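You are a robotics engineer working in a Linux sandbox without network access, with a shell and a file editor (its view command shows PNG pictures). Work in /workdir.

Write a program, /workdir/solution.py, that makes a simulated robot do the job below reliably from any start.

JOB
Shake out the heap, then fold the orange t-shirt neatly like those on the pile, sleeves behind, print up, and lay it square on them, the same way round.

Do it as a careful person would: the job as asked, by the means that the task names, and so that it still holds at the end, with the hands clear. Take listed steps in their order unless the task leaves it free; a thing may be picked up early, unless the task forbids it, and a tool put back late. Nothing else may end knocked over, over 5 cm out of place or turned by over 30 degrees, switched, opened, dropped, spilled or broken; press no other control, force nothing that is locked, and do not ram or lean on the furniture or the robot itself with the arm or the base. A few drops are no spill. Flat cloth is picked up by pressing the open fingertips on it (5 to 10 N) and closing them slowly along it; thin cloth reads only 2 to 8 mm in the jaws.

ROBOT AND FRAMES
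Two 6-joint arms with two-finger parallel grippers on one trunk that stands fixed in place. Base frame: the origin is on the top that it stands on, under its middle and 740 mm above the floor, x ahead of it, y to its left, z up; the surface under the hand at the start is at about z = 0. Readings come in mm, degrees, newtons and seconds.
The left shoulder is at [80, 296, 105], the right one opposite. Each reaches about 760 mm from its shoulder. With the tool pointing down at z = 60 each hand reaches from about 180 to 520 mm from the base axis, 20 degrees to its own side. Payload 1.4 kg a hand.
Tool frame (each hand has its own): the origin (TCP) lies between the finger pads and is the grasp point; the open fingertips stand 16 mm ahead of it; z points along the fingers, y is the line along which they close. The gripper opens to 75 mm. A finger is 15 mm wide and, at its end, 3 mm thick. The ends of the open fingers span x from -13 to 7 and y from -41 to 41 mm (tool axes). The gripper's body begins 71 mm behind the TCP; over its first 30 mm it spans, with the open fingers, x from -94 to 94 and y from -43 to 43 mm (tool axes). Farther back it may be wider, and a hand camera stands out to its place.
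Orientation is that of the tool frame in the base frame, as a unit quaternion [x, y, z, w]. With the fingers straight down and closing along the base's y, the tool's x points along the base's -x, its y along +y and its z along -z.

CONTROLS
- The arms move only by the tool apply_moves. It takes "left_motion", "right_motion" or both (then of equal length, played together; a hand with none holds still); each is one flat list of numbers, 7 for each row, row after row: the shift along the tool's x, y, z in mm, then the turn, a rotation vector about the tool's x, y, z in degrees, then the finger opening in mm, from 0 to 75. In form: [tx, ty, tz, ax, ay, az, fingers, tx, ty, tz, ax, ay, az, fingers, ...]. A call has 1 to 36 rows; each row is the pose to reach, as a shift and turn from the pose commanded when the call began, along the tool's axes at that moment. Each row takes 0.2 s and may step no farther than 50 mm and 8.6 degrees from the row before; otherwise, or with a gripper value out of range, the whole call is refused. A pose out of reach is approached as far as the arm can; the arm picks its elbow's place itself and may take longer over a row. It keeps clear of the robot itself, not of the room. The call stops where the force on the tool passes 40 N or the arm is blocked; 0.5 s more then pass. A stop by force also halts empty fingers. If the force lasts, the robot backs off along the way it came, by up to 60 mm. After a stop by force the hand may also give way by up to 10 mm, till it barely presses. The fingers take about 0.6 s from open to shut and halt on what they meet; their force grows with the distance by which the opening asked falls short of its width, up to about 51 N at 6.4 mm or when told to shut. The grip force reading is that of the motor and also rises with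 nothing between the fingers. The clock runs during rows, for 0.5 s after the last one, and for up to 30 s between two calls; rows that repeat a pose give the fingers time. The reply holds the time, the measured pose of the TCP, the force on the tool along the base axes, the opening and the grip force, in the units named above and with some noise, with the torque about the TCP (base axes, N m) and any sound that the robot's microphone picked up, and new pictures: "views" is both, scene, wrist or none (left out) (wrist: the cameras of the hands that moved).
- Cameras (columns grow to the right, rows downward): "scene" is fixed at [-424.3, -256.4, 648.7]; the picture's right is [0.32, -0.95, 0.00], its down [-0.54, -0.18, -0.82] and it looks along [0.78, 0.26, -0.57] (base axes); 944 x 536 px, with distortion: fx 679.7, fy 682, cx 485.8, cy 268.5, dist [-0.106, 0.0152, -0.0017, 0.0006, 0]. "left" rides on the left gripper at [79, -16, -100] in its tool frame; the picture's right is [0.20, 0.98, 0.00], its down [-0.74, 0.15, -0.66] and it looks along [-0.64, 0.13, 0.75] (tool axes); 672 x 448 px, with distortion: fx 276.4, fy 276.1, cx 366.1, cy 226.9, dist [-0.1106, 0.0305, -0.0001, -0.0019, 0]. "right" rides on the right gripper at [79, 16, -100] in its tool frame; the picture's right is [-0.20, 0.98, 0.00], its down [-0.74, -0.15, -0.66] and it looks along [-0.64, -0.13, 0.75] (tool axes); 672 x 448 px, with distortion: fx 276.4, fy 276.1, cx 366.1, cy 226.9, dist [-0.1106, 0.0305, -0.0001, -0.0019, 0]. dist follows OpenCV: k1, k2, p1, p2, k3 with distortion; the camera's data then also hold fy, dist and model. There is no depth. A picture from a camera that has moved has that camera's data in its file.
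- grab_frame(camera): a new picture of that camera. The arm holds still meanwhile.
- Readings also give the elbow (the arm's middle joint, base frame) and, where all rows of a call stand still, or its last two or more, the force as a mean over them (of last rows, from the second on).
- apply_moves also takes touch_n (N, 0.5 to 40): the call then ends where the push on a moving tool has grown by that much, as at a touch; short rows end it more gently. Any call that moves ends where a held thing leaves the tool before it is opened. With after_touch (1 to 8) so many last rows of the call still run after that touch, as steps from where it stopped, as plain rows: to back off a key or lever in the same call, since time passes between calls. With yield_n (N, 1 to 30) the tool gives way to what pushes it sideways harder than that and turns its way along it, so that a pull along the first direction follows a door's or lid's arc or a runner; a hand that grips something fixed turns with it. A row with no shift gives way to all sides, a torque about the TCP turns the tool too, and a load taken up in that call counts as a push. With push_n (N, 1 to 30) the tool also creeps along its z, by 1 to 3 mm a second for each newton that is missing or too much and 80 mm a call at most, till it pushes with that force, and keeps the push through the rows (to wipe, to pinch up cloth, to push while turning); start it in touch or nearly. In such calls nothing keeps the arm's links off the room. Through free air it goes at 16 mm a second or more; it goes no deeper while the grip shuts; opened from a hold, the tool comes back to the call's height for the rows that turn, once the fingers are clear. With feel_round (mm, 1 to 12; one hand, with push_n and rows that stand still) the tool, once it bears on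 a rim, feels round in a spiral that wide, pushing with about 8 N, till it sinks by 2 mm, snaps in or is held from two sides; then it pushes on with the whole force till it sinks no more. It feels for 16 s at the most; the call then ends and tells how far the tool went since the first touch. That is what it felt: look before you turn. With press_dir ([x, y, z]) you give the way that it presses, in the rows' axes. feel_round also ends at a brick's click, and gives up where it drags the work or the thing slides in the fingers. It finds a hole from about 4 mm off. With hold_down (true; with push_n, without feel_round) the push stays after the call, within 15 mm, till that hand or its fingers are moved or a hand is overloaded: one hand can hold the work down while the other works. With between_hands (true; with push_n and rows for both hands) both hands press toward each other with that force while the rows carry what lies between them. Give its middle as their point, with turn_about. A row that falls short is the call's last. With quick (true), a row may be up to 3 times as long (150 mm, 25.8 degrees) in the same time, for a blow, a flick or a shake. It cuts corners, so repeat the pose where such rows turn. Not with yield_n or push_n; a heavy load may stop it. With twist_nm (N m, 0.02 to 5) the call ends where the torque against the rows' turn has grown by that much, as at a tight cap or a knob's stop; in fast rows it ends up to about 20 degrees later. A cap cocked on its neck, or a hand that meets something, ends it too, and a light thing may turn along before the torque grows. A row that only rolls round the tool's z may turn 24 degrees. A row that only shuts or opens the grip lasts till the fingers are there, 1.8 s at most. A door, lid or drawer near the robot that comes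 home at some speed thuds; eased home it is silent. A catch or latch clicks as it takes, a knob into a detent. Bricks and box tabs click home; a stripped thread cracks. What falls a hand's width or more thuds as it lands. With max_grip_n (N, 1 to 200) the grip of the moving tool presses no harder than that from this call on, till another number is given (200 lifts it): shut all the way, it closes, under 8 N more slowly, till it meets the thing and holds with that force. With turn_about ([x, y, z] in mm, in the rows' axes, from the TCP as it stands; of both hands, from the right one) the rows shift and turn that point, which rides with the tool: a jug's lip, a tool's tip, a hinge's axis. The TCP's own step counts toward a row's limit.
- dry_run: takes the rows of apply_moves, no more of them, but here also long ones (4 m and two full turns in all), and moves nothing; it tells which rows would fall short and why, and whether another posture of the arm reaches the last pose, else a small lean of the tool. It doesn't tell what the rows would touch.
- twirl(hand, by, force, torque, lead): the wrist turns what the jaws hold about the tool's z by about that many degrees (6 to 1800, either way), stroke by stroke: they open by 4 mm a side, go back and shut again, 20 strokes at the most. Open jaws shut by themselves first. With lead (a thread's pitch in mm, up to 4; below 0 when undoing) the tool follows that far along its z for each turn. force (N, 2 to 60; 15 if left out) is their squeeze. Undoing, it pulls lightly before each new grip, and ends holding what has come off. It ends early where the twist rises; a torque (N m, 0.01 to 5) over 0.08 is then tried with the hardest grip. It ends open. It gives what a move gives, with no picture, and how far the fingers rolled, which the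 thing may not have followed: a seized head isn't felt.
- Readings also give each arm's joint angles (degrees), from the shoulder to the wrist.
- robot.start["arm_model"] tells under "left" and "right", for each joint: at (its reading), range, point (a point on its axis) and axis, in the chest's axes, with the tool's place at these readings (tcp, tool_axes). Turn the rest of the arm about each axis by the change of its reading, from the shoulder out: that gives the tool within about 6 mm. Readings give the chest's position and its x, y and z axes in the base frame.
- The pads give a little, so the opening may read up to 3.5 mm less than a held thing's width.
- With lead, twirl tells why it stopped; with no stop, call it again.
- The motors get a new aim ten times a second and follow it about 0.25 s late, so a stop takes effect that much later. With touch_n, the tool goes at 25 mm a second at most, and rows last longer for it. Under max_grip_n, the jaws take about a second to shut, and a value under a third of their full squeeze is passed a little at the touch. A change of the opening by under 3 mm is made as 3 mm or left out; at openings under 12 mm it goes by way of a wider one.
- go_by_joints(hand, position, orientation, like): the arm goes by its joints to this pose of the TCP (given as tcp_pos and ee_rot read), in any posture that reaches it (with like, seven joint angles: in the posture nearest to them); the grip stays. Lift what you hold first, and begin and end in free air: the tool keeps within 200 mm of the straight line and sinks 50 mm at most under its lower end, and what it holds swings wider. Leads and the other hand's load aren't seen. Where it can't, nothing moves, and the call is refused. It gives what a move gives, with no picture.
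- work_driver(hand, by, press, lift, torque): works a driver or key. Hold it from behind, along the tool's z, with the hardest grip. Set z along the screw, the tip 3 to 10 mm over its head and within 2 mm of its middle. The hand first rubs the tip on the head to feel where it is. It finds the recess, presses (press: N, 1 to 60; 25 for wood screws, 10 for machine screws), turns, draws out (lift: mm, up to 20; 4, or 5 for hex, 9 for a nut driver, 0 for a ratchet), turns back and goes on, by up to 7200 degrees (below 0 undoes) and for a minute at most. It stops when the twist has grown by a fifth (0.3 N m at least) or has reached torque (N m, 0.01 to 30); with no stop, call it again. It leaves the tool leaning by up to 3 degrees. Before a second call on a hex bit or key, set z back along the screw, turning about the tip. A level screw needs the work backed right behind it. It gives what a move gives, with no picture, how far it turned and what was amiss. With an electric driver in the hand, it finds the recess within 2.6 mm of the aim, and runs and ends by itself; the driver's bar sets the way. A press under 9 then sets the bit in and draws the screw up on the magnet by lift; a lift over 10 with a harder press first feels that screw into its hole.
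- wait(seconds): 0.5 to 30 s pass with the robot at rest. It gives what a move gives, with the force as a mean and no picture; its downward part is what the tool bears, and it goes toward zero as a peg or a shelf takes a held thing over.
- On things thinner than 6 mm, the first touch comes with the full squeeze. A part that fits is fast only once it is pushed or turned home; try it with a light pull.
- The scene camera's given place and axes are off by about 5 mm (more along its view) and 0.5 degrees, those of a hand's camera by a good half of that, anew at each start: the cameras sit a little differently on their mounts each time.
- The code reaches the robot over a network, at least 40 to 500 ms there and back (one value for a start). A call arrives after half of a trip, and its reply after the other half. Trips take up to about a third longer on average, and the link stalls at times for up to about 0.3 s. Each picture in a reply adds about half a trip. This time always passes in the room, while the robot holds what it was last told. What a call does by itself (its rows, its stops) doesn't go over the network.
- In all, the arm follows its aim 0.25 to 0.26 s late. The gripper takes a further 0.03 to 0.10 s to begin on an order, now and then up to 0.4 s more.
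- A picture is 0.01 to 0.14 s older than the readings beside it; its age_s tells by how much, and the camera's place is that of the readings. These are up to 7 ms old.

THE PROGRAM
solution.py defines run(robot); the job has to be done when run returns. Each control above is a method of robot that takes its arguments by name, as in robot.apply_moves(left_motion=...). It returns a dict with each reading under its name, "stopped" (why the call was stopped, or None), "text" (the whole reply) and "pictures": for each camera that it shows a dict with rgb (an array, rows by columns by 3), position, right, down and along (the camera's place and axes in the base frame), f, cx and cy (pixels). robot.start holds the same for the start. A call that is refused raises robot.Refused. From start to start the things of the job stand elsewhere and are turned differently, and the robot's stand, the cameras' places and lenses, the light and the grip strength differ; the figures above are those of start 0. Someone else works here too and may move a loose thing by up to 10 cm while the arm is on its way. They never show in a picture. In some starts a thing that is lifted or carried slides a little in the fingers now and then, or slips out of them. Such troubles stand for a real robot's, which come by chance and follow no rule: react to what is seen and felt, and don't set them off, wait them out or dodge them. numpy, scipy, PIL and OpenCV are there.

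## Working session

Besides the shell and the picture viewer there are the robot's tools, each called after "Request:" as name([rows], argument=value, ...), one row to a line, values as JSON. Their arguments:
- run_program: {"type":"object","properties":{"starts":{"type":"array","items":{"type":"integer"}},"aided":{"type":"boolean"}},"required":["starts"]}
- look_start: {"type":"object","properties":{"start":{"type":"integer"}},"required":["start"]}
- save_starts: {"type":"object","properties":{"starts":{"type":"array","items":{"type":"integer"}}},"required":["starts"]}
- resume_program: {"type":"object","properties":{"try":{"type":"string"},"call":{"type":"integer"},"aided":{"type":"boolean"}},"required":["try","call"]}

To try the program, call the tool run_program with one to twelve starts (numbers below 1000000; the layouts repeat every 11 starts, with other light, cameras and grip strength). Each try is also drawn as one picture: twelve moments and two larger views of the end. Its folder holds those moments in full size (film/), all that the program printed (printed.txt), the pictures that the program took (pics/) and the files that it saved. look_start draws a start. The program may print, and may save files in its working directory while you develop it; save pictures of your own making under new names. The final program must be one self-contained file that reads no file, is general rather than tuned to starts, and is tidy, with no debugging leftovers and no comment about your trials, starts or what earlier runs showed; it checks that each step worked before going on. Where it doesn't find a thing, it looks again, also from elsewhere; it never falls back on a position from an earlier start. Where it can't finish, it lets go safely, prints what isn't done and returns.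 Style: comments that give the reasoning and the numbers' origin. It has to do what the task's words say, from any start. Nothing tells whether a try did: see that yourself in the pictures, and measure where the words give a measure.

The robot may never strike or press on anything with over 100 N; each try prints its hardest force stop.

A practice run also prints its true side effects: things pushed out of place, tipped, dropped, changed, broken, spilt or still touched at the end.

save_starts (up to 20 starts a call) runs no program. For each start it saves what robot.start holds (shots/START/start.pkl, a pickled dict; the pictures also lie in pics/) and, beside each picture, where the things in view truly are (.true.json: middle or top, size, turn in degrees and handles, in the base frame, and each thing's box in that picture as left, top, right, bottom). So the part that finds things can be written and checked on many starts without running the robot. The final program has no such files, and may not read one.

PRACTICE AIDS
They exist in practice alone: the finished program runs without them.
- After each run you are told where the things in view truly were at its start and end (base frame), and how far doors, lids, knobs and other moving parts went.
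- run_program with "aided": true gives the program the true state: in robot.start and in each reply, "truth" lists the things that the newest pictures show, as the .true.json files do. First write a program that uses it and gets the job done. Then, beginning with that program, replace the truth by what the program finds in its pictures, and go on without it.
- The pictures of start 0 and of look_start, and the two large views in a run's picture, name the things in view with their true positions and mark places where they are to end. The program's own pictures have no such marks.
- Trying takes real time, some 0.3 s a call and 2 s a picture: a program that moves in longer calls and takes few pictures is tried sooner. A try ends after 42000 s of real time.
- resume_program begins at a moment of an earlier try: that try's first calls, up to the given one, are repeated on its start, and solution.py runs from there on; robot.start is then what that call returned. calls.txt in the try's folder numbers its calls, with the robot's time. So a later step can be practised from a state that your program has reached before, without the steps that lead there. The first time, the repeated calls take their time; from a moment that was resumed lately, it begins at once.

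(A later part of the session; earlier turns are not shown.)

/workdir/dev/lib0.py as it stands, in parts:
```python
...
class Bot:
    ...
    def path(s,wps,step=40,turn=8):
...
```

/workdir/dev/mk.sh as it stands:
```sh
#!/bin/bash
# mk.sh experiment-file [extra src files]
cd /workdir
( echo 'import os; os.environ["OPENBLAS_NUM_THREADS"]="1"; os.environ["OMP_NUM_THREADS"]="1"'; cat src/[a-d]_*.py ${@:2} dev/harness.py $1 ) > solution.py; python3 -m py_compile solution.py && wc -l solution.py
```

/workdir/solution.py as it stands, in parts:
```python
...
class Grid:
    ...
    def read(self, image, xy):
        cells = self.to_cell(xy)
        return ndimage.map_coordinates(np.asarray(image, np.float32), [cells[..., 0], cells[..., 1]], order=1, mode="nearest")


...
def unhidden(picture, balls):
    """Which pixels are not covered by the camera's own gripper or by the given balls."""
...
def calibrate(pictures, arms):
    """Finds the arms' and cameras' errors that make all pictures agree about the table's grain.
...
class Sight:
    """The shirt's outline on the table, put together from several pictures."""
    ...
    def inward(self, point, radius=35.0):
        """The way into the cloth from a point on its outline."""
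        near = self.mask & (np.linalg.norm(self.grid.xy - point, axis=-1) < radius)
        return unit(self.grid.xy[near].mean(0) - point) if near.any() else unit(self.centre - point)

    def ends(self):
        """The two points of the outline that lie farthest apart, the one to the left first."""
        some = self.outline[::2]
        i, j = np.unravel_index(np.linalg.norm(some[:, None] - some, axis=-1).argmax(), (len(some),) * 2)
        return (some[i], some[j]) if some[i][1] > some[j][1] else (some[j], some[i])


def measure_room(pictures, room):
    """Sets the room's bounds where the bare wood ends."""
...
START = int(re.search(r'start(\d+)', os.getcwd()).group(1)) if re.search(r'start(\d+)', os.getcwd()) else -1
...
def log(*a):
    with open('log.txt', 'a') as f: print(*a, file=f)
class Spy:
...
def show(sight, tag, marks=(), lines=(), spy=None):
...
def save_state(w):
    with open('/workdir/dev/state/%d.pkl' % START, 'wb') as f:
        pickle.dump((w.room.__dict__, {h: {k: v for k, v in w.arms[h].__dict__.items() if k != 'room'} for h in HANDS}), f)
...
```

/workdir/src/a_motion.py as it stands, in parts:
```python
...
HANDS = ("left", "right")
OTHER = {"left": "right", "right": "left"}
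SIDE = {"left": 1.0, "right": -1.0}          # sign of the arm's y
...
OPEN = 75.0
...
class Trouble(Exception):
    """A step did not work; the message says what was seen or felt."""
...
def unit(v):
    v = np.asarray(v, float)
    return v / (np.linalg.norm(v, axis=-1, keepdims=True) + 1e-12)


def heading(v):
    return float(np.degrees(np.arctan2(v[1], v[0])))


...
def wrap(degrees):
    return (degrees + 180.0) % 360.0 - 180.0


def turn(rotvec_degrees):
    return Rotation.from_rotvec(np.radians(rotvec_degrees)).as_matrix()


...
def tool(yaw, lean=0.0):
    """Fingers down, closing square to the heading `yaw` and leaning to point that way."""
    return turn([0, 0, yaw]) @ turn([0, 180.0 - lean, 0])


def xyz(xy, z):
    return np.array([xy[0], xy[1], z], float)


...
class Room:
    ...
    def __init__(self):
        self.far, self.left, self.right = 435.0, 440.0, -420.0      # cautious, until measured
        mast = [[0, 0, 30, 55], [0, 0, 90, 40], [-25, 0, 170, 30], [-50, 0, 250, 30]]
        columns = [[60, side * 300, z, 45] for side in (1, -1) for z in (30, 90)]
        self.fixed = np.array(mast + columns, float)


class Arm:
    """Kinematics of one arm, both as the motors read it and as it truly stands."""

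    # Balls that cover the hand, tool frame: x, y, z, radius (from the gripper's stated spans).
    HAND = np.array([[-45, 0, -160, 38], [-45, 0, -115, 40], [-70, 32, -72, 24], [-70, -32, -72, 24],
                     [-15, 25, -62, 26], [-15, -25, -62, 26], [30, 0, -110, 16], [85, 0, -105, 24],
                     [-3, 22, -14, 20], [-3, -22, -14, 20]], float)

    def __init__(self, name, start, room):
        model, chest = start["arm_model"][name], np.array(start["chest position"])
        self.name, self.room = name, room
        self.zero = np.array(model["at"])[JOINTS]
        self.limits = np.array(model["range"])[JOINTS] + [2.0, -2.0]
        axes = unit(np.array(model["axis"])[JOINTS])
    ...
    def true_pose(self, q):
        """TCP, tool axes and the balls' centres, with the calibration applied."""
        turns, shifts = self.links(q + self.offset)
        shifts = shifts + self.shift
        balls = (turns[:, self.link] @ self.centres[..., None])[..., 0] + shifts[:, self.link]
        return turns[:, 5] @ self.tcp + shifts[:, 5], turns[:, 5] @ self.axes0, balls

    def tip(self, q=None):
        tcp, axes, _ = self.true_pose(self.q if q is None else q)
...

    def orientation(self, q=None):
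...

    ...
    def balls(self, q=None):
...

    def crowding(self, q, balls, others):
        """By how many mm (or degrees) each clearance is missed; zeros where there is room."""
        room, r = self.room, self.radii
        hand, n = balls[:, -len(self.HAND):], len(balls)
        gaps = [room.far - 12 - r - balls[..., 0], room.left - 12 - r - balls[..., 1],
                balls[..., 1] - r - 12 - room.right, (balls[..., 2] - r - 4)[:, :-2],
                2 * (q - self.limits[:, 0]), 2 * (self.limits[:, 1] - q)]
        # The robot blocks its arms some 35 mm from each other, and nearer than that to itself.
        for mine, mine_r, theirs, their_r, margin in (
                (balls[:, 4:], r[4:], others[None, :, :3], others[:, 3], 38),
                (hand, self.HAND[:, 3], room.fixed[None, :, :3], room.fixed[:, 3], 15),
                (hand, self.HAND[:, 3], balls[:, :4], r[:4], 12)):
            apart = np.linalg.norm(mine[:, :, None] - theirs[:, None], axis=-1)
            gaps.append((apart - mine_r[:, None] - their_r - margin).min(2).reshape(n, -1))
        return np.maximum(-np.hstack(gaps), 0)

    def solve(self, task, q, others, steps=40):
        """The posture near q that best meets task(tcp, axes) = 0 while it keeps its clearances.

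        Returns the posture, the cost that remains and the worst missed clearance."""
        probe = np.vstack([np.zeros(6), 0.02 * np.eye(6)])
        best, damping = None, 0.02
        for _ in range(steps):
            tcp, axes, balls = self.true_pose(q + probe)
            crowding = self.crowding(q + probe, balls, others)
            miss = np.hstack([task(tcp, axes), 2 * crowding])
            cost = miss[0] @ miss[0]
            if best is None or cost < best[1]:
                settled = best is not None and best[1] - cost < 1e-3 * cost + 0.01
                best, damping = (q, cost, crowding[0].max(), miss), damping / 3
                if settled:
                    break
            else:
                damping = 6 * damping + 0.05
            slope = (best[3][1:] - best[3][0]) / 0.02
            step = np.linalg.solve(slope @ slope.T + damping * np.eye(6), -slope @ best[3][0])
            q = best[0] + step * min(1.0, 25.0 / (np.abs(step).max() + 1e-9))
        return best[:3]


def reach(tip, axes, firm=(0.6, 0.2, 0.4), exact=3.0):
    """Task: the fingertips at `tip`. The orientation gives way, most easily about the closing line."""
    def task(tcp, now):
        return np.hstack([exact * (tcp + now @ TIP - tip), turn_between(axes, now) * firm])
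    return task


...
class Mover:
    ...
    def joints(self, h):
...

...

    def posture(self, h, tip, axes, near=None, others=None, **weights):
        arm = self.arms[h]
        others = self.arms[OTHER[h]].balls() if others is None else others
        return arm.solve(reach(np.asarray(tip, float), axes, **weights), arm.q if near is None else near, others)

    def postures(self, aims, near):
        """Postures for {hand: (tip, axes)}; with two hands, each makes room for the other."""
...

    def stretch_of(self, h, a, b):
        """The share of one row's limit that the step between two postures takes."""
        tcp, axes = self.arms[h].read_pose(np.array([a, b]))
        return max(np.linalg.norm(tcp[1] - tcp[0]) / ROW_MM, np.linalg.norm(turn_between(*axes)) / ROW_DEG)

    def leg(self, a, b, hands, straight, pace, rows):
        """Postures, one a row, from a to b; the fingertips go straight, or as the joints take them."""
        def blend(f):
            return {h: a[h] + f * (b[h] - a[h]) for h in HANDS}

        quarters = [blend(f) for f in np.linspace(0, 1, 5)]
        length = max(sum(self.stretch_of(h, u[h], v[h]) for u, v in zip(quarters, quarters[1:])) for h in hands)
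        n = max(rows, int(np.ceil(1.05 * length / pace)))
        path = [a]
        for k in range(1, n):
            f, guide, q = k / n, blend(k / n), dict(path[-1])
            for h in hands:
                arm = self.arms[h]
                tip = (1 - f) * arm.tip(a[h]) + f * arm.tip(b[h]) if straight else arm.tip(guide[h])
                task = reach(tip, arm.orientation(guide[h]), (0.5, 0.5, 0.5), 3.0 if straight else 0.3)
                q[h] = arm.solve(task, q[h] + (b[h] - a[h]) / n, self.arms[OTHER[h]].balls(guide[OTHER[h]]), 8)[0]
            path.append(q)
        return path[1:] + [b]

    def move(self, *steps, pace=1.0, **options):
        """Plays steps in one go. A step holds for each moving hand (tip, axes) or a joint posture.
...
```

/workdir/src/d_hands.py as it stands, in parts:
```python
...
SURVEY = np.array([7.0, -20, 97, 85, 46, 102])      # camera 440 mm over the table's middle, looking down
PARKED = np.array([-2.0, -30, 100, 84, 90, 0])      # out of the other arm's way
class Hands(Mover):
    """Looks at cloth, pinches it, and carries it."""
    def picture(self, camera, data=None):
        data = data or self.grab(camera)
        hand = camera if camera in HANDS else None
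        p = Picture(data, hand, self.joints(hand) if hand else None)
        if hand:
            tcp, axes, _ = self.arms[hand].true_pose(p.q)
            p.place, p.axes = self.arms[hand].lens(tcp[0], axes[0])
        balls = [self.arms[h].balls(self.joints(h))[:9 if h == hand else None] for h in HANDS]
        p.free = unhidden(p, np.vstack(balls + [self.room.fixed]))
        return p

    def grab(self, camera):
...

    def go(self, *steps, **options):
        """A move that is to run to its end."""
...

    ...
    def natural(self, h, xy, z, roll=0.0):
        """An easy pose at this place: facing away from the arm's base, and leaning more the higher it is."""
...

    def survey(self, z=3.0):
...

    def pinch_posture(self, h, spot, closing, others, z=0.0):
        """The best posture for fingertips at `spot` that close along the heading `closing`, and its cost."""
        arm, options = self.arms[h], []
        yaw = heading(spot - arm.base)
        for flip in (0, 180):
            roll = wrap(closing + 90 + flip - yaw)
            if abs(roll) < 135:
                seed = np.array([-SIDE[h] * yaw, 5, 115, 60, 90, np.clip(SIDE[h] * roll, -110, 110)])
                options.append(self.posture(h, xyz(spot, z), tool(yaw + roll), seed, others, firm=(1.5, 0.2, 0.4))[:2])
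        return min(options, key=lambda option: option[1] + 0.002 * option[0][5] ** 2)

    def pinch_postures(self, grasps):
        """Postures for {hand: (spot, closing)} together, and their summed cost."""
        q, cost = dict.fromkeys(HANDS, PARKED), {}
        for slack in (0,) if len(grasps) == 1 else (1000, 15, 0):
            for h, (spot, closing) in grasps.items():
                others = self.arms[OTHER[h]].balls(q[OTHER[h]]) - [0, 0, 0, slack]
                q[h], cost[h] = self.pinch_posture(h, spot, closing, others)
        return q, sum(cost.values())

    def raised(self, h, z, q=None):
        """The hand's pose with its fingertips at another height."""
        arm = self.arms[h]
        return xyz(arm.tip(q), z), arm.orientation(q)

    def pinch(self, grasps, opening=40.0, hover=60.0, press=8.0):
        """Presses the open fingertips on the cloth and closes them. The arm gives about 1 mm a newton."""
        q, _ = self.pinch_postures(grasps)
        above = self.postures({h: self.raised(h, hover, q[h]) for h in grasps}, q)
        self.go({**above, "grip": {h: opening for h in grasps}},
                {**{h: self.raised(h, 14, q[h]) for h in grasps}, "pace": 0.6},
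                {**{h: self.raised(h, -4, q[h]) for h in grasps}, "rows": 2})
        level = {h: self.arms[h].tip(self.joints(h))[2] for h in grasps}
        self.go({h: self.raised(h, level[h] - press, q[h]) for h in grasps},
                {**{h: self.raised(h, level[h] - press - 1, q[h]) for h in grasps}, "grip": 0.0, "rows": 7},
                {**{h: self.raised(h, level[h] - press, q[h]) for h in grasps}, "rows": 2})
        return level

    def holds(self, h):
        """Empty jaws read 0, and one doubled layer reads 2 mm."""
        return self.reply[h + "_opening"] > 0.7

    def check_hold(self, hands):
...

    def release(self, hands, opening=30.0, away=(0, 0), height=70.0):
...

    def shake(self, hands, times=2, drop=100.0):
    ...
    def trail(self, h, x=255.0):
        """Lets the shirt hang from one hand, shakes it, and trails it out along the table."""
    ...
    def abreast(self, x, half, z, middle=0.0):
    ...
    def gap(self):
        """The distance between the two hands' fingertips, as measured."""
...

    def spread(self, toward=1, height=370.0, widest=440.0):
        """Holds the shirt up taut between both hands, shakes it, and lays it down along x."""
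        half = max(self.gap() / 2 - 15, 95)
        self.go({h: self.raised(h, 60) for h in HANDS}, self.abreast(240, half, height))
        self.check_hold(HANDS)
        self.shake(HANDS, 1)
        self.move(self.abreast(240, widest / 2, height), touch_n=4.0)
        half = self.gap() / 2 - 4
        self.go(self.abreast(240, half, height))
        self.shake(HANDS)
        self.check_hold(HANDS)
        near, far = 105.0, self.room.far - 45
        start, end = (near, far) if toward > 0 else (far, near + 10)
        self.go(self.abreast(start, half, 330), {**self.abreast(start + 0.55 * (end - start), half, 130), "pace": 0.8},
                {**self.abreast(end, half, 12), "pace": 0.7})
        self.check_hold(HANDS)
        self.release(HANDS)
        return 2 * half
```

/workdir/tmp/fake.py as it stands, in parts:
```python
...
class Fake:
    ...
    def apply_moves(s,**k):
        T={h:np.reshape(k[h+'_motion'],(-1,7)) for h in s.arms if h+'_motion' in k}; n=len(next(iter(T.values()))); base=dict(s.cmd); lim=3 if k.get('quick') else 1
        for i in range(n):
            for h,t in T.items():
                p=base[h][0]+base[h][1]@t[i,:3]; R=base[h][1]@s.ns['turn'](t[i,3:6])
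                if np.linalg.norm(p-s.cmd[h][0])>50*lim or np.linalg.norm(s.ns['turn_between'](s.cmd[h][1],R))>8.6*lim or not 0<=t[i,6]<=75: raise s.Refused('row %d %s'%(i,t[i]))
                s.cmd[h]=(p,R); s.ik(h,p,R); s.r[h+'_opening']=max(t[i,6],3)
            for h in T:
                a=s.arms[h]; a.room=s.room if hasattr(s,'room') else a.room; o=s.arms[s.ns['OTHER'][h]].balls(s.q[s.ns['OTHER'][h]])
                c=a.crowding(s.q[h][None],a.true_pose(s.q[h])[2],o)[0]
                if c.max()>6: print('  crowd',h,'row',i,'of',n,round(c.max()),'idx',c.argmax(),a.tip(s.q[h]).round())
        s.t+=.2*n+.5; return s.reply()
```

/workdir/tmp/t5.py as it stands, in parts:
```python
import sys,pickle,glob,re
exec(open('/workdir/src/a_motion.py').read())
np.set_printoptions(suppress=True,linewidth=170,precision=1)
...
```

```bash
cd /workdir; python3 - <<'EOF'
s=open('src/a_motion.py').read()
s=s.replace('''        columns = [[60, side * 300, z, 45] for side in (1, -1) for z in (30, 90)]
        self.fixed = np.array(mast + columns, float)''','''        # Shoulders and foot plates, with the 30 mm that the robot itself keeps from them.
        bases = [[60, side * y, z, r] for side in (1, -1) for y, z, r in ((300, 97, 78), (228, 0, 72), (372, 0, 72))]
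        self.fixed = np.array(mast + bases, float)''')
s=s.replace("[85, 0, -105, 24]","[85, 0, -105, 16]")
s=s.replace('''        gaps = [room.far - 12 - r - balls[..., 0], room.left - 12 - r - balls[..., 1],
                balls[..., 1] - r - 12 - room.right,''','''        # The elbow swings out behind the table, where a wall may have ledges: it gets 45 mm to the sides.
        gaps = [room.far - 12 - r - balls[..., 0], room.left - 45 - r - balls[..., 1],
                balls[..., 1] - r - 45 - room.right,''')
s=s.replace("room.fixed[:, 3], 15)","room.fixed[:, 3], 9)").replace("balls[:, :4], r[:4], 12)","balls[:, :4], r[:4], 18)")
open('src/a_motion.py','w').write(s)
s=open('src/d_hands.py').read()
s=s.replace("p.free = unhidden(p, np.vstack(balls + [self.room.fixed]))","p.free = unhidden(p, np.vstack(balls + [self.room.fixed[:4]]))")
a=s.index("    def pinch(self"); b=s.index("    def holds(")
s=s[:a]+'''    def pinch(self, grasps, opening=40.0, hover=60.0, press=8.0, slide=None):
        """Presses the open fingertips on the cloth and closes them. The arm gives about 1 mm a newton.

        With `slide` (a shift for each hand) the hand moves while it closes, so that one finger can stay put."""
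        q, _ = self.pinch_postures(grasps)
        above = self.postures({h: self.raised(h, hover, q[h]) for h in grasps}, q)
        self.go({**above, "grip": {h: opening for h in grasps}},
                {**{h: self.raised(h, 14, q[h]) for h in grasps}, "pace": 0.6},
                {**{h: self.raised(h, -4, q[h]) for h in grasps}, "rows": 2})
        level = {h: self.arms[h].tip(self.joints(h))[2] for h in grasps}

        def pressed(depth, done):
            poses = {h: self.raised(h, level[h] - depth, q[h]) for h in grasps}
            return {h: (tip + done * xyz((slide or {}).get(h, (0, 0)), 0), axes) for h, (tip, axes) in poses.items()}

        # Cloth that slips along a closing finger is reported as lost, which ends the call: then go on closing.
        for _ in range(4):
            left = max(self.arms[h].grip for h in grasps) / opening
            if not self.move(pressed(press, 1 - left), {**pressed(press + 1, 1), "grip": 0.0, "rows": 1 + int(6 * left)},
                             {**pressed(press, 1), "rows": 2}):
                return level
        raise Trouble("the fingers could not close on the cloth")

'''+s[b:]
a=s.index("    def spread(")
s=s[:a]+'''    def spread(self, height=380.0, widest=450.0):
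        """Holds the shirt up taut between both hands, shakes it, and lays it down toward the robot."""
        half = max(self.gap() / 2 - 15, 95)
        self.go({h: self.raised(h, 50) for h in HANDS}, self.abreast(290, half, height))
        self.check_hold(HANDS)
        self.move(self.abreast(290, widest / 2, height), touch_n=4.0)
        half = self.gap() / 2 - 3
        self.go(self.abreast(290, half, height))
        self.shake(HANDS)
        self.check_hold(HANDS)
        start, end = self.room.far - 30, float(np.interp(half, [130, 220], [120, 185]))
        self.go(self.abreast(start, half, 345), {**self.abreast(start + 0.6 * (end - start), half, 120), "pace": 0.8},
                {**self.abreast(end, half, 12), "pace": 0.7})
        self.check_hold(HANDS)
        self.release(HANDS)
        return 2 * half
'''
open('src/d_hands.py','w').write(s)
EOF
cat > dev/common.py <<'EOF'
def corner_grasp(w, sight, p, inset=18):
    v = sight.inward(p); spot = p + inset * v; spot[0] = min(spot[0], w.room.far - 35); return spot, heading(v) + 90
def begin(spy):
    w = Hands(spy)
    pics = [w.picture(c, spy.start['pictures'][c]) for c in ('left', 'right', 'scene')]
    for q in ([22, -8, 92, 84, 90, -60], [-5, -14, 102, 64, 90, 50], SURVEY):
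        w.go({h: np.array(q, float) for h in HANDS}, {'hold': HANDS, 'rows': 2})
        pics += [w.picture(h) for h in HANDS]
    pics.append(w.picture('scene'))
    n = calibrate(pics, w.arms); measure_room(pics, w.room)
    log('calib', n, w.room.far, w.room.left, w.room.right)
    save_state(w)
    return w, Sight(pics[-3:-1], w.room, 10)
def best_grasps(w, s, points):
    points = sorted(points, key=lambda p: -p[1]); opts = []
    for turns in ((0, 0), (0, 45), (0, -45), (45, 0), (-45, 0), (45, -45), (-45, 45), (45, 45), (-45, -45)):
        gs = {h: (corner_grasp(w, s, p)[0], corner_grasp(w, s, p)[1] + t) for h, p, t in zip(HANDS, points, turns)}
        c = w.pinch_postures(gs)[1] + 60 * np.count_nonzero(turns); opts.append((c, gs))
        if c < 160: break
    c, gs = min(opts, key=lambda o: o[0]); log('  grasp cost %.0f' % c, gs); return gs
def arc(w, ends, peak, tilt=0.0, tilt_axis=None, pace=0.6, low=10.0, n=4):
    a = {h: w.arms[h].tip() for h in ends}; R = {h: w.arms[h].orientation() for h in ends}; steps = []
    for k in range(1, n + 1):
        f = k / n; u = (1 - np.cos(np.pi * f)) / 2 * 0.5 + 0.5 * f; st = {'pace': pace, 'rows': 2}
        for h in ends:
            d = xyz(ends[h], 0) - xyz(a[h], 0); ax = unit(np.cross([0, 0, 1.], d))
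            st[h] = (xyz(a[h], 0) + u * d + [0, 0, low + peak[h] * np.sin(np.pi * f)], turn(ax * tilt * f) @ R[h])
        steps.append(st)
    w.go(*steps)
EOF
cat > dev/e6.py <<'EOF'
def unfold(w, s, spy):
    h = 'right' if s.centre[1] < 0 else 'left'
    far = s.outline[(np.linalg.norm(s.outline - s.centre, axis=1) - 1000 * (s.outline[:, 0] < 130)).argmax()]
    g = corner_grasp(w, s, far); show(s, 'heap', [g[0]], spy=spy)
    w.pinch({h: g}, hover=90); w.trail(h)
    s = w.survey(); h = OTHER[h]
    g = corner_grasp(w, s, s.ends()[HANDS.index(h)]); show(s, 'trail1', [g[0]], spy=spy)
    w.pinch({h: g}); w.trail(h)
    kind = 'ends'
    for rnd in range(6):
        s = w.survey(); C = np.array(spy.truth['own_corners'])[:, :2]
        near = [s.outline[np.linalg.norm(s.outline - c, axis=1).argmin()] for c in C]
        out = [np.linalg.norm(n - c) < 14 for n, c in zip(near, C)]
        if kind == 'hem' and spy.truth['lies_open'] > 0.8: show(s, 'flat', spy=spy); return s
        a, b = s.ends(); d = lambda i, j: np.linalg.norm(C[i] - C[j])
        if out[0] and out[1] and d(0, 1) > 170: kind, pts = 'hem', near[:2]
        elif rnd == 0: kind, pts = 'ends', [a, b]
        elif out[2] and out[3] and d(2, 3) > 200 and kind != 'sleeves': kind, pts = 'sleeves', near[2:]
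        else:
            n = unit([(b - a)[1], -(b - a)[0]]); c = s.outline[np.abs((s.outline - a) @ n).argmax()]
            kind, pts = 'corner', [c, a if np.linalg.norm(a - c) > np.linalg.norm(b - c) else b]
        gs = best_grasps(w, s, pts); show(s, kind, [g[0] for g in gs.values()], spy=spy)
        try:
            log('level', w.pinch(gs)); log('span', w.spread())
        except Trouble as e:
            log('TROUBLE', e); kind = 'none'
            w.move({h: w.natural(h, (250, SIDE[h] * 140), 40) for h in HANDS}); w.release(HANDS)
    raise Trouble('not flat')
def experiment(spy):
    w, s = begin(spy); s = unfold(w, s, spy)
    C = np.array(spy.truth['own_corners'])[:, :2]; neck = np.array(spy.truth['neck'][:2]); o = C[:2].mean(0)
    u = unit(neck - o); v = np.array([-u[1], u[0]]); L = (neck - o) @ u; P = lambda a, b: o + a * u + b * v
    W = np.linalg.norm(C[0] - C[1]) / 2; F = 85.; ax = heading(u); var = START % 4; log('frame', o, u, L, W, 'variant', var)
    for sg, h in ((1, 'left'), (-1, 'right')):
        top = max(C[2:], key=lambda c: sg * (c - o) @ v)
        cuff = s.outline[np.linalg.norm(s.outline - (top - 38 * u - sg * 12 * v), axis=1).argmin()]; ca, cb = (cuff - o) @ u, sg * (cuff - o) @ v
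        edge = var in (0, 1); two = var in (1, 3)
        if edge:
            g = {'s': (P(ca, sg * (cb - 12)), ax + 90), 'h': (P(25, sg * (W - 8)), ax + 90)}; sl = -sg * v * 15; held = {'s': cb - 27, 'h': W - 23}
        else:
            g = {'s': (P(ca, sg * (cb - 14)), ax), 'h': (P(25, sg * (W - 10)), ax)}; sl = 0 * v; held = {'s': cb - 14, 'h': W - 10}
        end = {'s': P(ca, sg * (2 * F - held['s'] + 5)), 'h': P(25, sg * (2 * F - held['h']))}; peak = {k: 0.6 * (held[k] - F) + 5 for k in g}
        for job in ([{OTHER[h]: 's', h: 'h'}] if two else [{h: 's'}, {h: 'h'}]):
            try:
                log('fold', job, w.pinch({k: g[j] for k, j in job.items()}, opening=34, hover=45, slide={k: sl for k in job}))
                arc(w, {k: end[j] for k, j in job.items()}, {k: peak[j] for k, j in job.items()}, tilt=25.)
                w.grab('scene'); w.release(list(job), opening=20, away=-sg * v * 15)
            except Trouble as e:
                log('TROUBLE', e); w.release(list(job))
            show(w.survey(), 'side', [g[j][0] for j in job.values()] + [end[j] for j in job.values()], spy=spy)
    line = L - 195
    job = {'left': 62, 'right': -62} if START % 3 else {'right': 0}
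    try:
        log('hem', w.pinch({h: (P(12, b), ax) for h, b in job.items()}, opening=44, hover=50, slide={h: 18 * u for h in job}))
        arc(w, {h: P(2 * line - 35, b) for h, b in job.items()}, {h: 0.75 * (line - 30) for h in job}, tilt=20., low=18.)
        w.grab('scene'); w.release(list(job), opening=24, away=15 * u)
    except Trouble as e:
        log('TROUBLE', e); w.release(list(job))
    show(w.survey(), 'hem', spy=spy)
    log('packet', w.pinch({'right': (P(line + 15, 0), ax)}, opening=64, hover=60, slide={'right': 25 * u}))
    R = w.arms['right'].orientation()
    w.go({'right': (xyz(P(line + 90, 0), 110), R), 'pace': .6}, {'right': (xyz(P(line + 170, 0), 215), R), 'pace': .6}, {'hold': 'right', 'rows': 3})
    w.grab('scene'); w.grab('left')
    w.go({'right': (xyz(P(line + 150, 0), 170), R), 'pace': .5}, {'right': (xyz(P(line + 40, 0), 60), R), 'pace': .5}, {'right': (xyz(P(line - 20, 0), 18), R), 'pace': .5})
    w.release(['right'], away=-20 * u); show(w.survey(), 'moved', spy=spy)
EOF
dev/mk.sh dev/e6.py dev/common.py; cat > tmp/t4.py <<'EOF'
import os,time; os.chdir('/workdir/tmp'); ns={}
exec(open('/workdir/solution.py').read(),ns); globals().update(ns); from fake import Fake
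open('log.txt','w'); f=Fake(ns); spy=Spy(f); w=Hands(spy); w.room.far=445; w.room.left=460; w.room.right=-740; f.room=w.room; t=time.time()
for q in ([22, -8, 92, 84, 90, -60], [-5, -14, 102, 64, 90, 50], SURVEY):
    w.go({h: np.array(q, float) for h in HANDS}, {'hold': HANDS, 'rows': 2}); print(w.arms['left'].tip())
A=lambda *v: np.array(v,float)
def sv(): w.go({h: SURVEY for h in HANDS} | {"grip": OPEN}, {"hold": HANDS, "rows": 2})
def P(gs,**k): print('cost',w.pinch_postures(gs)[1]); w.pinch(gs,**k); print([(w.arms[h].tip(),w.arms[h].orientation()[:,2].round(2)*10) for h in gs])
P({'right':(A(185,-90),90.)},hover=90); w.trail('right'); sv(); print('a',time.time()-t)
P({'left':(A(255,60),0.)}); w.trail('left'); sv(); print('b',time.time()-t)
P({'left':(A(255,200),0.),'right':(A(255,-170),0.)}); w.spread(); sv(); print('c',time.time()-t)
P({'left':(A(400,130),-45.),'right':(A(400,-130),45.)}); w.spread(widest=260); sv(); print('d',time.time()-t)
for cl in (0,90):
    P({'left':(A(135,130),cl),'right':(A(340,215),cl)}); arc(w,{'left':A(135,45),'right':A(340,-45)},{'left':30,'right':80},25); w.release(HANDS); sv(); print('e')
    P({'right':(A(135,-130),cl),'left':(A(340,-215),cl)}); arc(w,{'right':A(135,-45),'left':A(340,45)},{'right':30,'left':80},25); w.release(HANDS); sv(); print('f')
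P({'left':(A(122,62),0.),'right':(A(122,-62),0.)}); arc(w,{'left':A(315,62),'right':A(315,-62)},{'left':70,'right':70},20); w.release(HANDS); sv(); print('g')
print(os.popen("cut -c1-130 log.txt | sed -n '24,28p;33,38p'").read())
EOF
python3 tmp/t4.py 2>&1 | cut -c1-200
```

```text
895 solution.py
  crowd left row 0 of 14 9 idx 9 [300. 244. 108.]
  crowd right row 0 of 14 10 idx 9 [ 299. -244.  112.]
[308.6 237.7 196.9]
[357.4 294.5 191.2]
[257.1 119.1 300.8]
cost 9.230033432384125e-11
[(array([185. , -90. , -12.3]), array([  0.,   0., -10.]))]
a 0.6554718017578125
cost 5.800963618142761e-09
[(array([255.,  60., -12.]), array([  0.,  -0., -10.]))]
b 1.1109259128570557
cost 2.2052375333020183e-10
[(array([255., 200., -12.]), array([  0.,  -0., -10.])), (array([ 255. , -170. ,  -12.3]), array([  0.,   0., -10.]))]
c 1.778960943222046
cost 676.6317879401831
[(array([398.4, 130.8, -12. ]), array([ 4.4,  1.6, -8.8])), (array([ 399.9, -130. ,  -12.2]), array([ 3. , -2.8, -9.1]))]
d 2.7518093585968018
cost 67.81524538514591
[(array([135., 130., -12.]), array([  0.,  -0., -10.])), (array([339.4, 214.1, -12.5]), array([ 0.1,  6.1, -7.9]))]
e
cost 41.05792250465878
[(array([ 134.9, -130. ,  -12.3]), array([ 0.2,  1.6, -9.9])), (array([ 340., -215.,  -12.]), array([ 0. , -4.5, -8.9]))]
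f
cost 1799.245569745784
[(array([135., 130., -12.]), array([  0.1,   0. , -10. ])), (array([339.3, 213.3, -12.5]), array([-2.3,  5.2, -8.2]))]
e
cost 277.1080410164267
[(array([ 135. , -130. ,  -12.3]), array([ -0.4,  -0.2, -10. ])), (array([ 341. , -215.4,  -12.3]), array([ 0.9, -2.2, -9.7]))]
  crowd left row 17 of 32 7 idx 17 [ 341. -103.   84.]
  crowd left row 18 of 32 12 idx 17 [ 342. -101.   85.]
  crowd left row 19 of 32 15 idx 17 [340. -97.  87.]
  crowd left row 20 of 32 11 idx 17 [341. -95.  86.]
f
cost 1393.7259374282337
  crowd left row 26 of 27 6 idx 77 [125.  70.  -2.]
  crowd left row 0 of 10 9 idx 77 [125.  71.  -8.]
  crowd left row 7 of 10 10 idx 77 [125.  71.  -8.]
  crowd left row 9 of 10 9 idx 77 [125.  71.  -8.]
[(array([125.1,  71. ,  -7.6]), array([-2.6, -6.9, -6.8])), (array([122. , -62. , -12.4]), array([  0.,   1., -10.]))]
g
#24 apply 1 rows t=70.2 wall=2  | l [276. 227. 387.] F[-0.  1. -1.] o3.0 g0 | r [ 276. -227.  386.] F[ 0.  0. -0.] o3.0 g0
#25 apply 6 rows t=71.9 wall=2  | l [276. 227. 387.] F[-0.  1. -1.] o3.0 g0 | r [ 276. -227.  386.] F[ 0.  0. -0.] o3.0 g0
#26 apply 16 rows t=75.6 wall=2  | l [186. 221.  28.] F[-0.  1. -1.] o3.0 g0 | r [ 186. -221.   28.] F[ 0.  0. -0.] o3.0 g0
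#27 apply 6 rows t=77.3 wall=2  | l [186. 221.  98.] F[-0.  1. -1.] o30.0 g0 | r [ 186. -221.   98.] F[ 0.  0. -0.] o30.0 g0
#28 apply 23 rows t=82.4 wall=2  | l [255. 128. 314.] F[-0.  1. -1.] o75.0 g0 | r [ 255. -129.  314.] F[ 0.  0. -0.] o75.0 g0
#33 apply 1 rows t=97.9 wall=2  | l [278. 136. 387.] F[-0.  1. -1.] o3.0 g0 | r [ 278. -136.  386.] F[ 0.  0. -0.] o3.0 g0
#34 apply 6 rows t=99.6 wall=3  | l [278. 136. 387.] F[-0.  1. -1.] o3.0 g0 | r [ 278. -136.  386.] F[ 0.  0. -0.] o3.0 g0
#35 apply 17 rows t=103.5 wall=3  | l [124. 132.  27.] F[-0.  1. -1.] o3.0 g0 | r [ 119. -130.   28.] F[ 0.  0. -0.] o3.0 g0
#36 apply 6 rows t=105.2 wall=3  | l [124. 132.  97.] F[-0.  1. -1.] o30.0 g0 | r [ 119. -130.   98.] F[ 0.  0. -0.] o30.0 g0
#37 apply 23 rows t=110.3 wall=3  | l [255. 128. 314.] F[-0.  1. -1.] o75.0 g0 | r [ 255. -129.  314.] F[ 0.  0. -0.] o75.0 g0
#38 apply 28 rows t=116.4 wall=3  | l [135. 133.  12.] F[-0.  1. -1.] o40.0 g0 | r [339. 202.   6.] F[ 0.  0. -0.] o40.0 g0
```

```bash
cd /workdir; python3 - <<'EOF'
s=open('src/a_motion.py').read()
s=s.replace("(balls[:, 4:], r[4:], others[None, :, :3], others[:, 3], 38),","(balls[:, 4:], r[4:], others, r, 38),")
s=s.replace('''        """By how many mm (or degrees) each clearance is missed; zeros where there is room."""''','''        """By how many mm (or degrees) each clearance is missed, with the other arm's balls at `others`."""''')
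a=s.index("    def solve(self, task"); b=s.index("def reach(")
s=s[:a].rstrip()+"\n\n\n"+s[b:]
a=s.index("    def posture(self, h"); b=s.index("    def stretch_of(")
s=s[:a]+'''    def solve(self, tasks, near, steps=40):
        """Postures near `near` that best meet each hand's task(tcp, axes) = 0 and keep their clearances.

        A hand without a task stays as it is. Returns the postures and the cost that remains."""
        hands, n = list(tasks), 6 * len(tasks)
        probe = np.vstack([np.zeros(n), 0.02 * np.eye(n)])
        still = {h: self.arms[h].true_pose(near[h]) for h in HANDS if h not in tasks}
        q, best, damping = np.concatenate([near[h] for h in hands]), None, 0.02
        for _ in range(steps):
            tried = dict(zip(hands, np.split(q + probe, len(hands), 1)))
            poses = {**still, **{h: self.arms[h].true_pose(tried[h]) for h in hands}}
            miss = np.hstack([tasks[h](*poses[h][:2]) for h in hands]
                             + [2 * self.arms[h].crowding(tried[h], poses[h][2], poses[OTHER[h]][2]) for h in hands])
            cost = miss[0] @ miss[0]
            if best is None or cost < best[1]:
                settled = best is not None and best[1] - cost < 1e-3 * cost + 0.01
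                best, damping = (q, cost, miss), damping / 3
                if settled:
                    break
            else:
                damping = 6 * damping + 0.05
            slope = (best[2][1:] - best[2][0]) / 0.02
            step = np.linalg.solve(slope @ slope.T + damping * np.eye(n), -slope @ best[2][0])
            q = best[0] + step * min(1.0, 25.0 / (np.abs(step).max() + 1e-9))
        return {**near, **dict(zip(hands, np.split(best[0], len(hands))))}, best[1]

    def postures(self, aims, near):
        """Postures for {hand: (tip, axes)}."""
        return self.solve({h: reach(*aim) for h, aim in aims.items()}, near)[0]

'''+s[b:]
a=s.index("            f, guide, q = k / n"); b=s.index("        return path[1:] + [b]")
s=s[:a]+'''            f, guide, tasks = k / n, blend(k / n), {}
            for h in hands:
                arm = self.arms[h]
                tip = (1 - f) * arm.tip(a[h]) + f * arm.tip(b[h]) if straight else arm.tip(guide[h])
                tasks[h] = reach(tip, arm.orientation(guide[h]), (0.5, 0.5, 0.5), 3.0 if straight else 0.3)
            path.append(self.solve(tasks, {h: path[-1][h] + (b[h] - a[h]) / n for h in HANDS}, 8)[0])
'''+s[b:]
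open('src/a_motion.py','w').write(s)
s=open('src/d_hands.py').read()
a=s.index("    def pinch_posture(self"); b=s.index("    def raised(")
s=s[:a]+'''    def pinch_postures(self, grasps):
        """The best postures for {hand: (spot, heading along which it closes)}, and their cost."""
        choices = []
        for h, (spot, closing) in grasps.items():
            yaw = heading(spot - self.arms[h].base)
            rolls = [roll for roll in wrap(closing + np.array([90, 270]) - yaw) if abs(roll) < 130]
            choices.append([(h, reach(xyz(spot, 0), tool(yaw + roll), (1.5, 0.2, 0.4)),
                             np.array([-SIDE[h] * yaw, 5, 115, 50, 90, np.clip(SIDE[h] * roll, -110, 110)])) for roll in rolls])
        found = [self.solve({h: task for h, task, _ in choice}, {**dict.fromkeys(HANDS, PARKED), **{h: q for h, _, q in choice}})
                 for choice in itertools.product(*choices)]
        return min(found, key=lambda f: f[1] + sum(0.002 * f[0][h][5] ** 2 for h in grasps))

'''+s[b:]
open('src/d_hands.py','w').write(s)
s=open('src/a_motion.py').read(); open('src/a_motion.py','w').write("import itertools\n\n"+s)
s=open('tmp/fake.py').read().replace("s.q[s.ns['OTHER'][h]])\n","s.q[s.ns['OTHER'][h]])[None,:,:3]\n"); open('tmp/fake.py','w').write(s)
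s=open('tmp/t4.py').read().replace("for cl in (0,90):\n","for cl in (0,90):\n    P({'right':(A(135,130),cl),'left':(A(340,215),cl)}); arc(w,{'right':A(135,45),'left':A(340,-45)},{'right':30,'left':80},25); w.release(HANDS); sv(); print('e2')\n").replace("print(os.popen","#")
open('tmp/t4.py','w').write(s)
EOF
dev/mk.sh dev/e6.py dev/common.py;python3 tmp/t4.py 2>&1 | cut -c1-200
```

```text
879 solution.py
  crowd left row 0 of 14 9 idx 9 [300. 244. 108.]
  crowd right row 0 of 14 10 idx 9 [ 299. -244.  112.]
[308.6 237.7 196.9]
[357.4 294.5 191.2]
[257.1 119.1 300.8]
cost 7.009090867176719e-11
[(array([185. , -90. , -12.3]), array([  0.,   0., -10.]))]
a 0.5781586170196533
cost 7.54437420190709e-09
[(array([255.,  60., -12.]), array([  0.,  -0., -10.]))]
b 0.9797220230102539
cost 1.3752753096925397e-10
[(array([255., 200., -12.]), array([  0.,  -0., -10.])), (array([ 255. , -170. ,  -12.3]), array([  0.,   0., -10.]))]
c 1.5947716236114502
cost 487.85058542833804
[(array([399.3, 130.4, -12. ]), array([ 5.7,  2.7, -7.8])), (array([ 399.3, -130.4,  -12.2]), array([ 5.7, -2.7, -7.8]))]
d 2.3747527599334717
cost 19.953404139142542
[(array([135. , 130. , -12.5]), array([-0. ,  3.1, -9.5])), (array([339.9, 215. , -12. ]), array([  0.2,   0.1, -10. ]))]
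e2
cost 34.90066116806754
[(array([135., 130., -12.]), array([ -0. ,   0.2, -10. ])), (array([340. , 215. , -12.5]), array([ 0.1,  4.9, -8.7]))]
e
cost 35.22340835958295
[(array([ 135. , -130. ,  -12.3]), array([  0.,  -0., -10.])), (array([ 339.9, -214.8,  -12. ]), array([ 0.1, -4.9, -8.7]))]
f
cost 21.56015834665193
[(array([135. , 130. , -12.5]), array([ 1.7,  0. , -9.9])), (array([340. , 215.1, -12. ]), array([ 2.6, -0.2, -9.6]))]
  crowd left row 9 of 27 7 idx 103 [342.   3. 150.]
  crowd right row 9 of 27 7 idx 98 [185.  17.  98.]
  crowd left row 11 of 27 18 idx 103 [338.  26. 164.]
  crowd right row 11 of 27 18 idx 95 [195.  -5. 114.]
  crowd left row 12 of 27 20 idx 103 [336.  38. 165.]
  crowd right row 12 of 27 20 idx 95 [201. -17. 130.]
  crowd left row 13 of 27 18 idx 103 [332.  43. 171.]
  crowd right row 13 of 27 18 idx 95 [207. -24. 137.]
e2
cost 77.04549116941777
[(array([135.2, 129.6, -12. ]), array([ 4.8,  0.5, -8.7])), (array([340. , 214.8, -12.5]), array([ 3.6,  0.6, -9.3]))]
e
cost 64.70977893852222
[(array([ 134.8, -129.5,  -12.3]), array([ 1.2, -1. , -9.9])), (array([ 340. , -214.9,  -12. ]), array([ 3.1, -0.6, -9.5]))]
f
cost 346.92383427351376
[(array([122.1,  62.1, -12. ]), array([ 1.2, -2.9, -9.5])), (array([122.2, -62.4, -12.3]), array([-0.6,  6.7, -7.4]))]
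g
```

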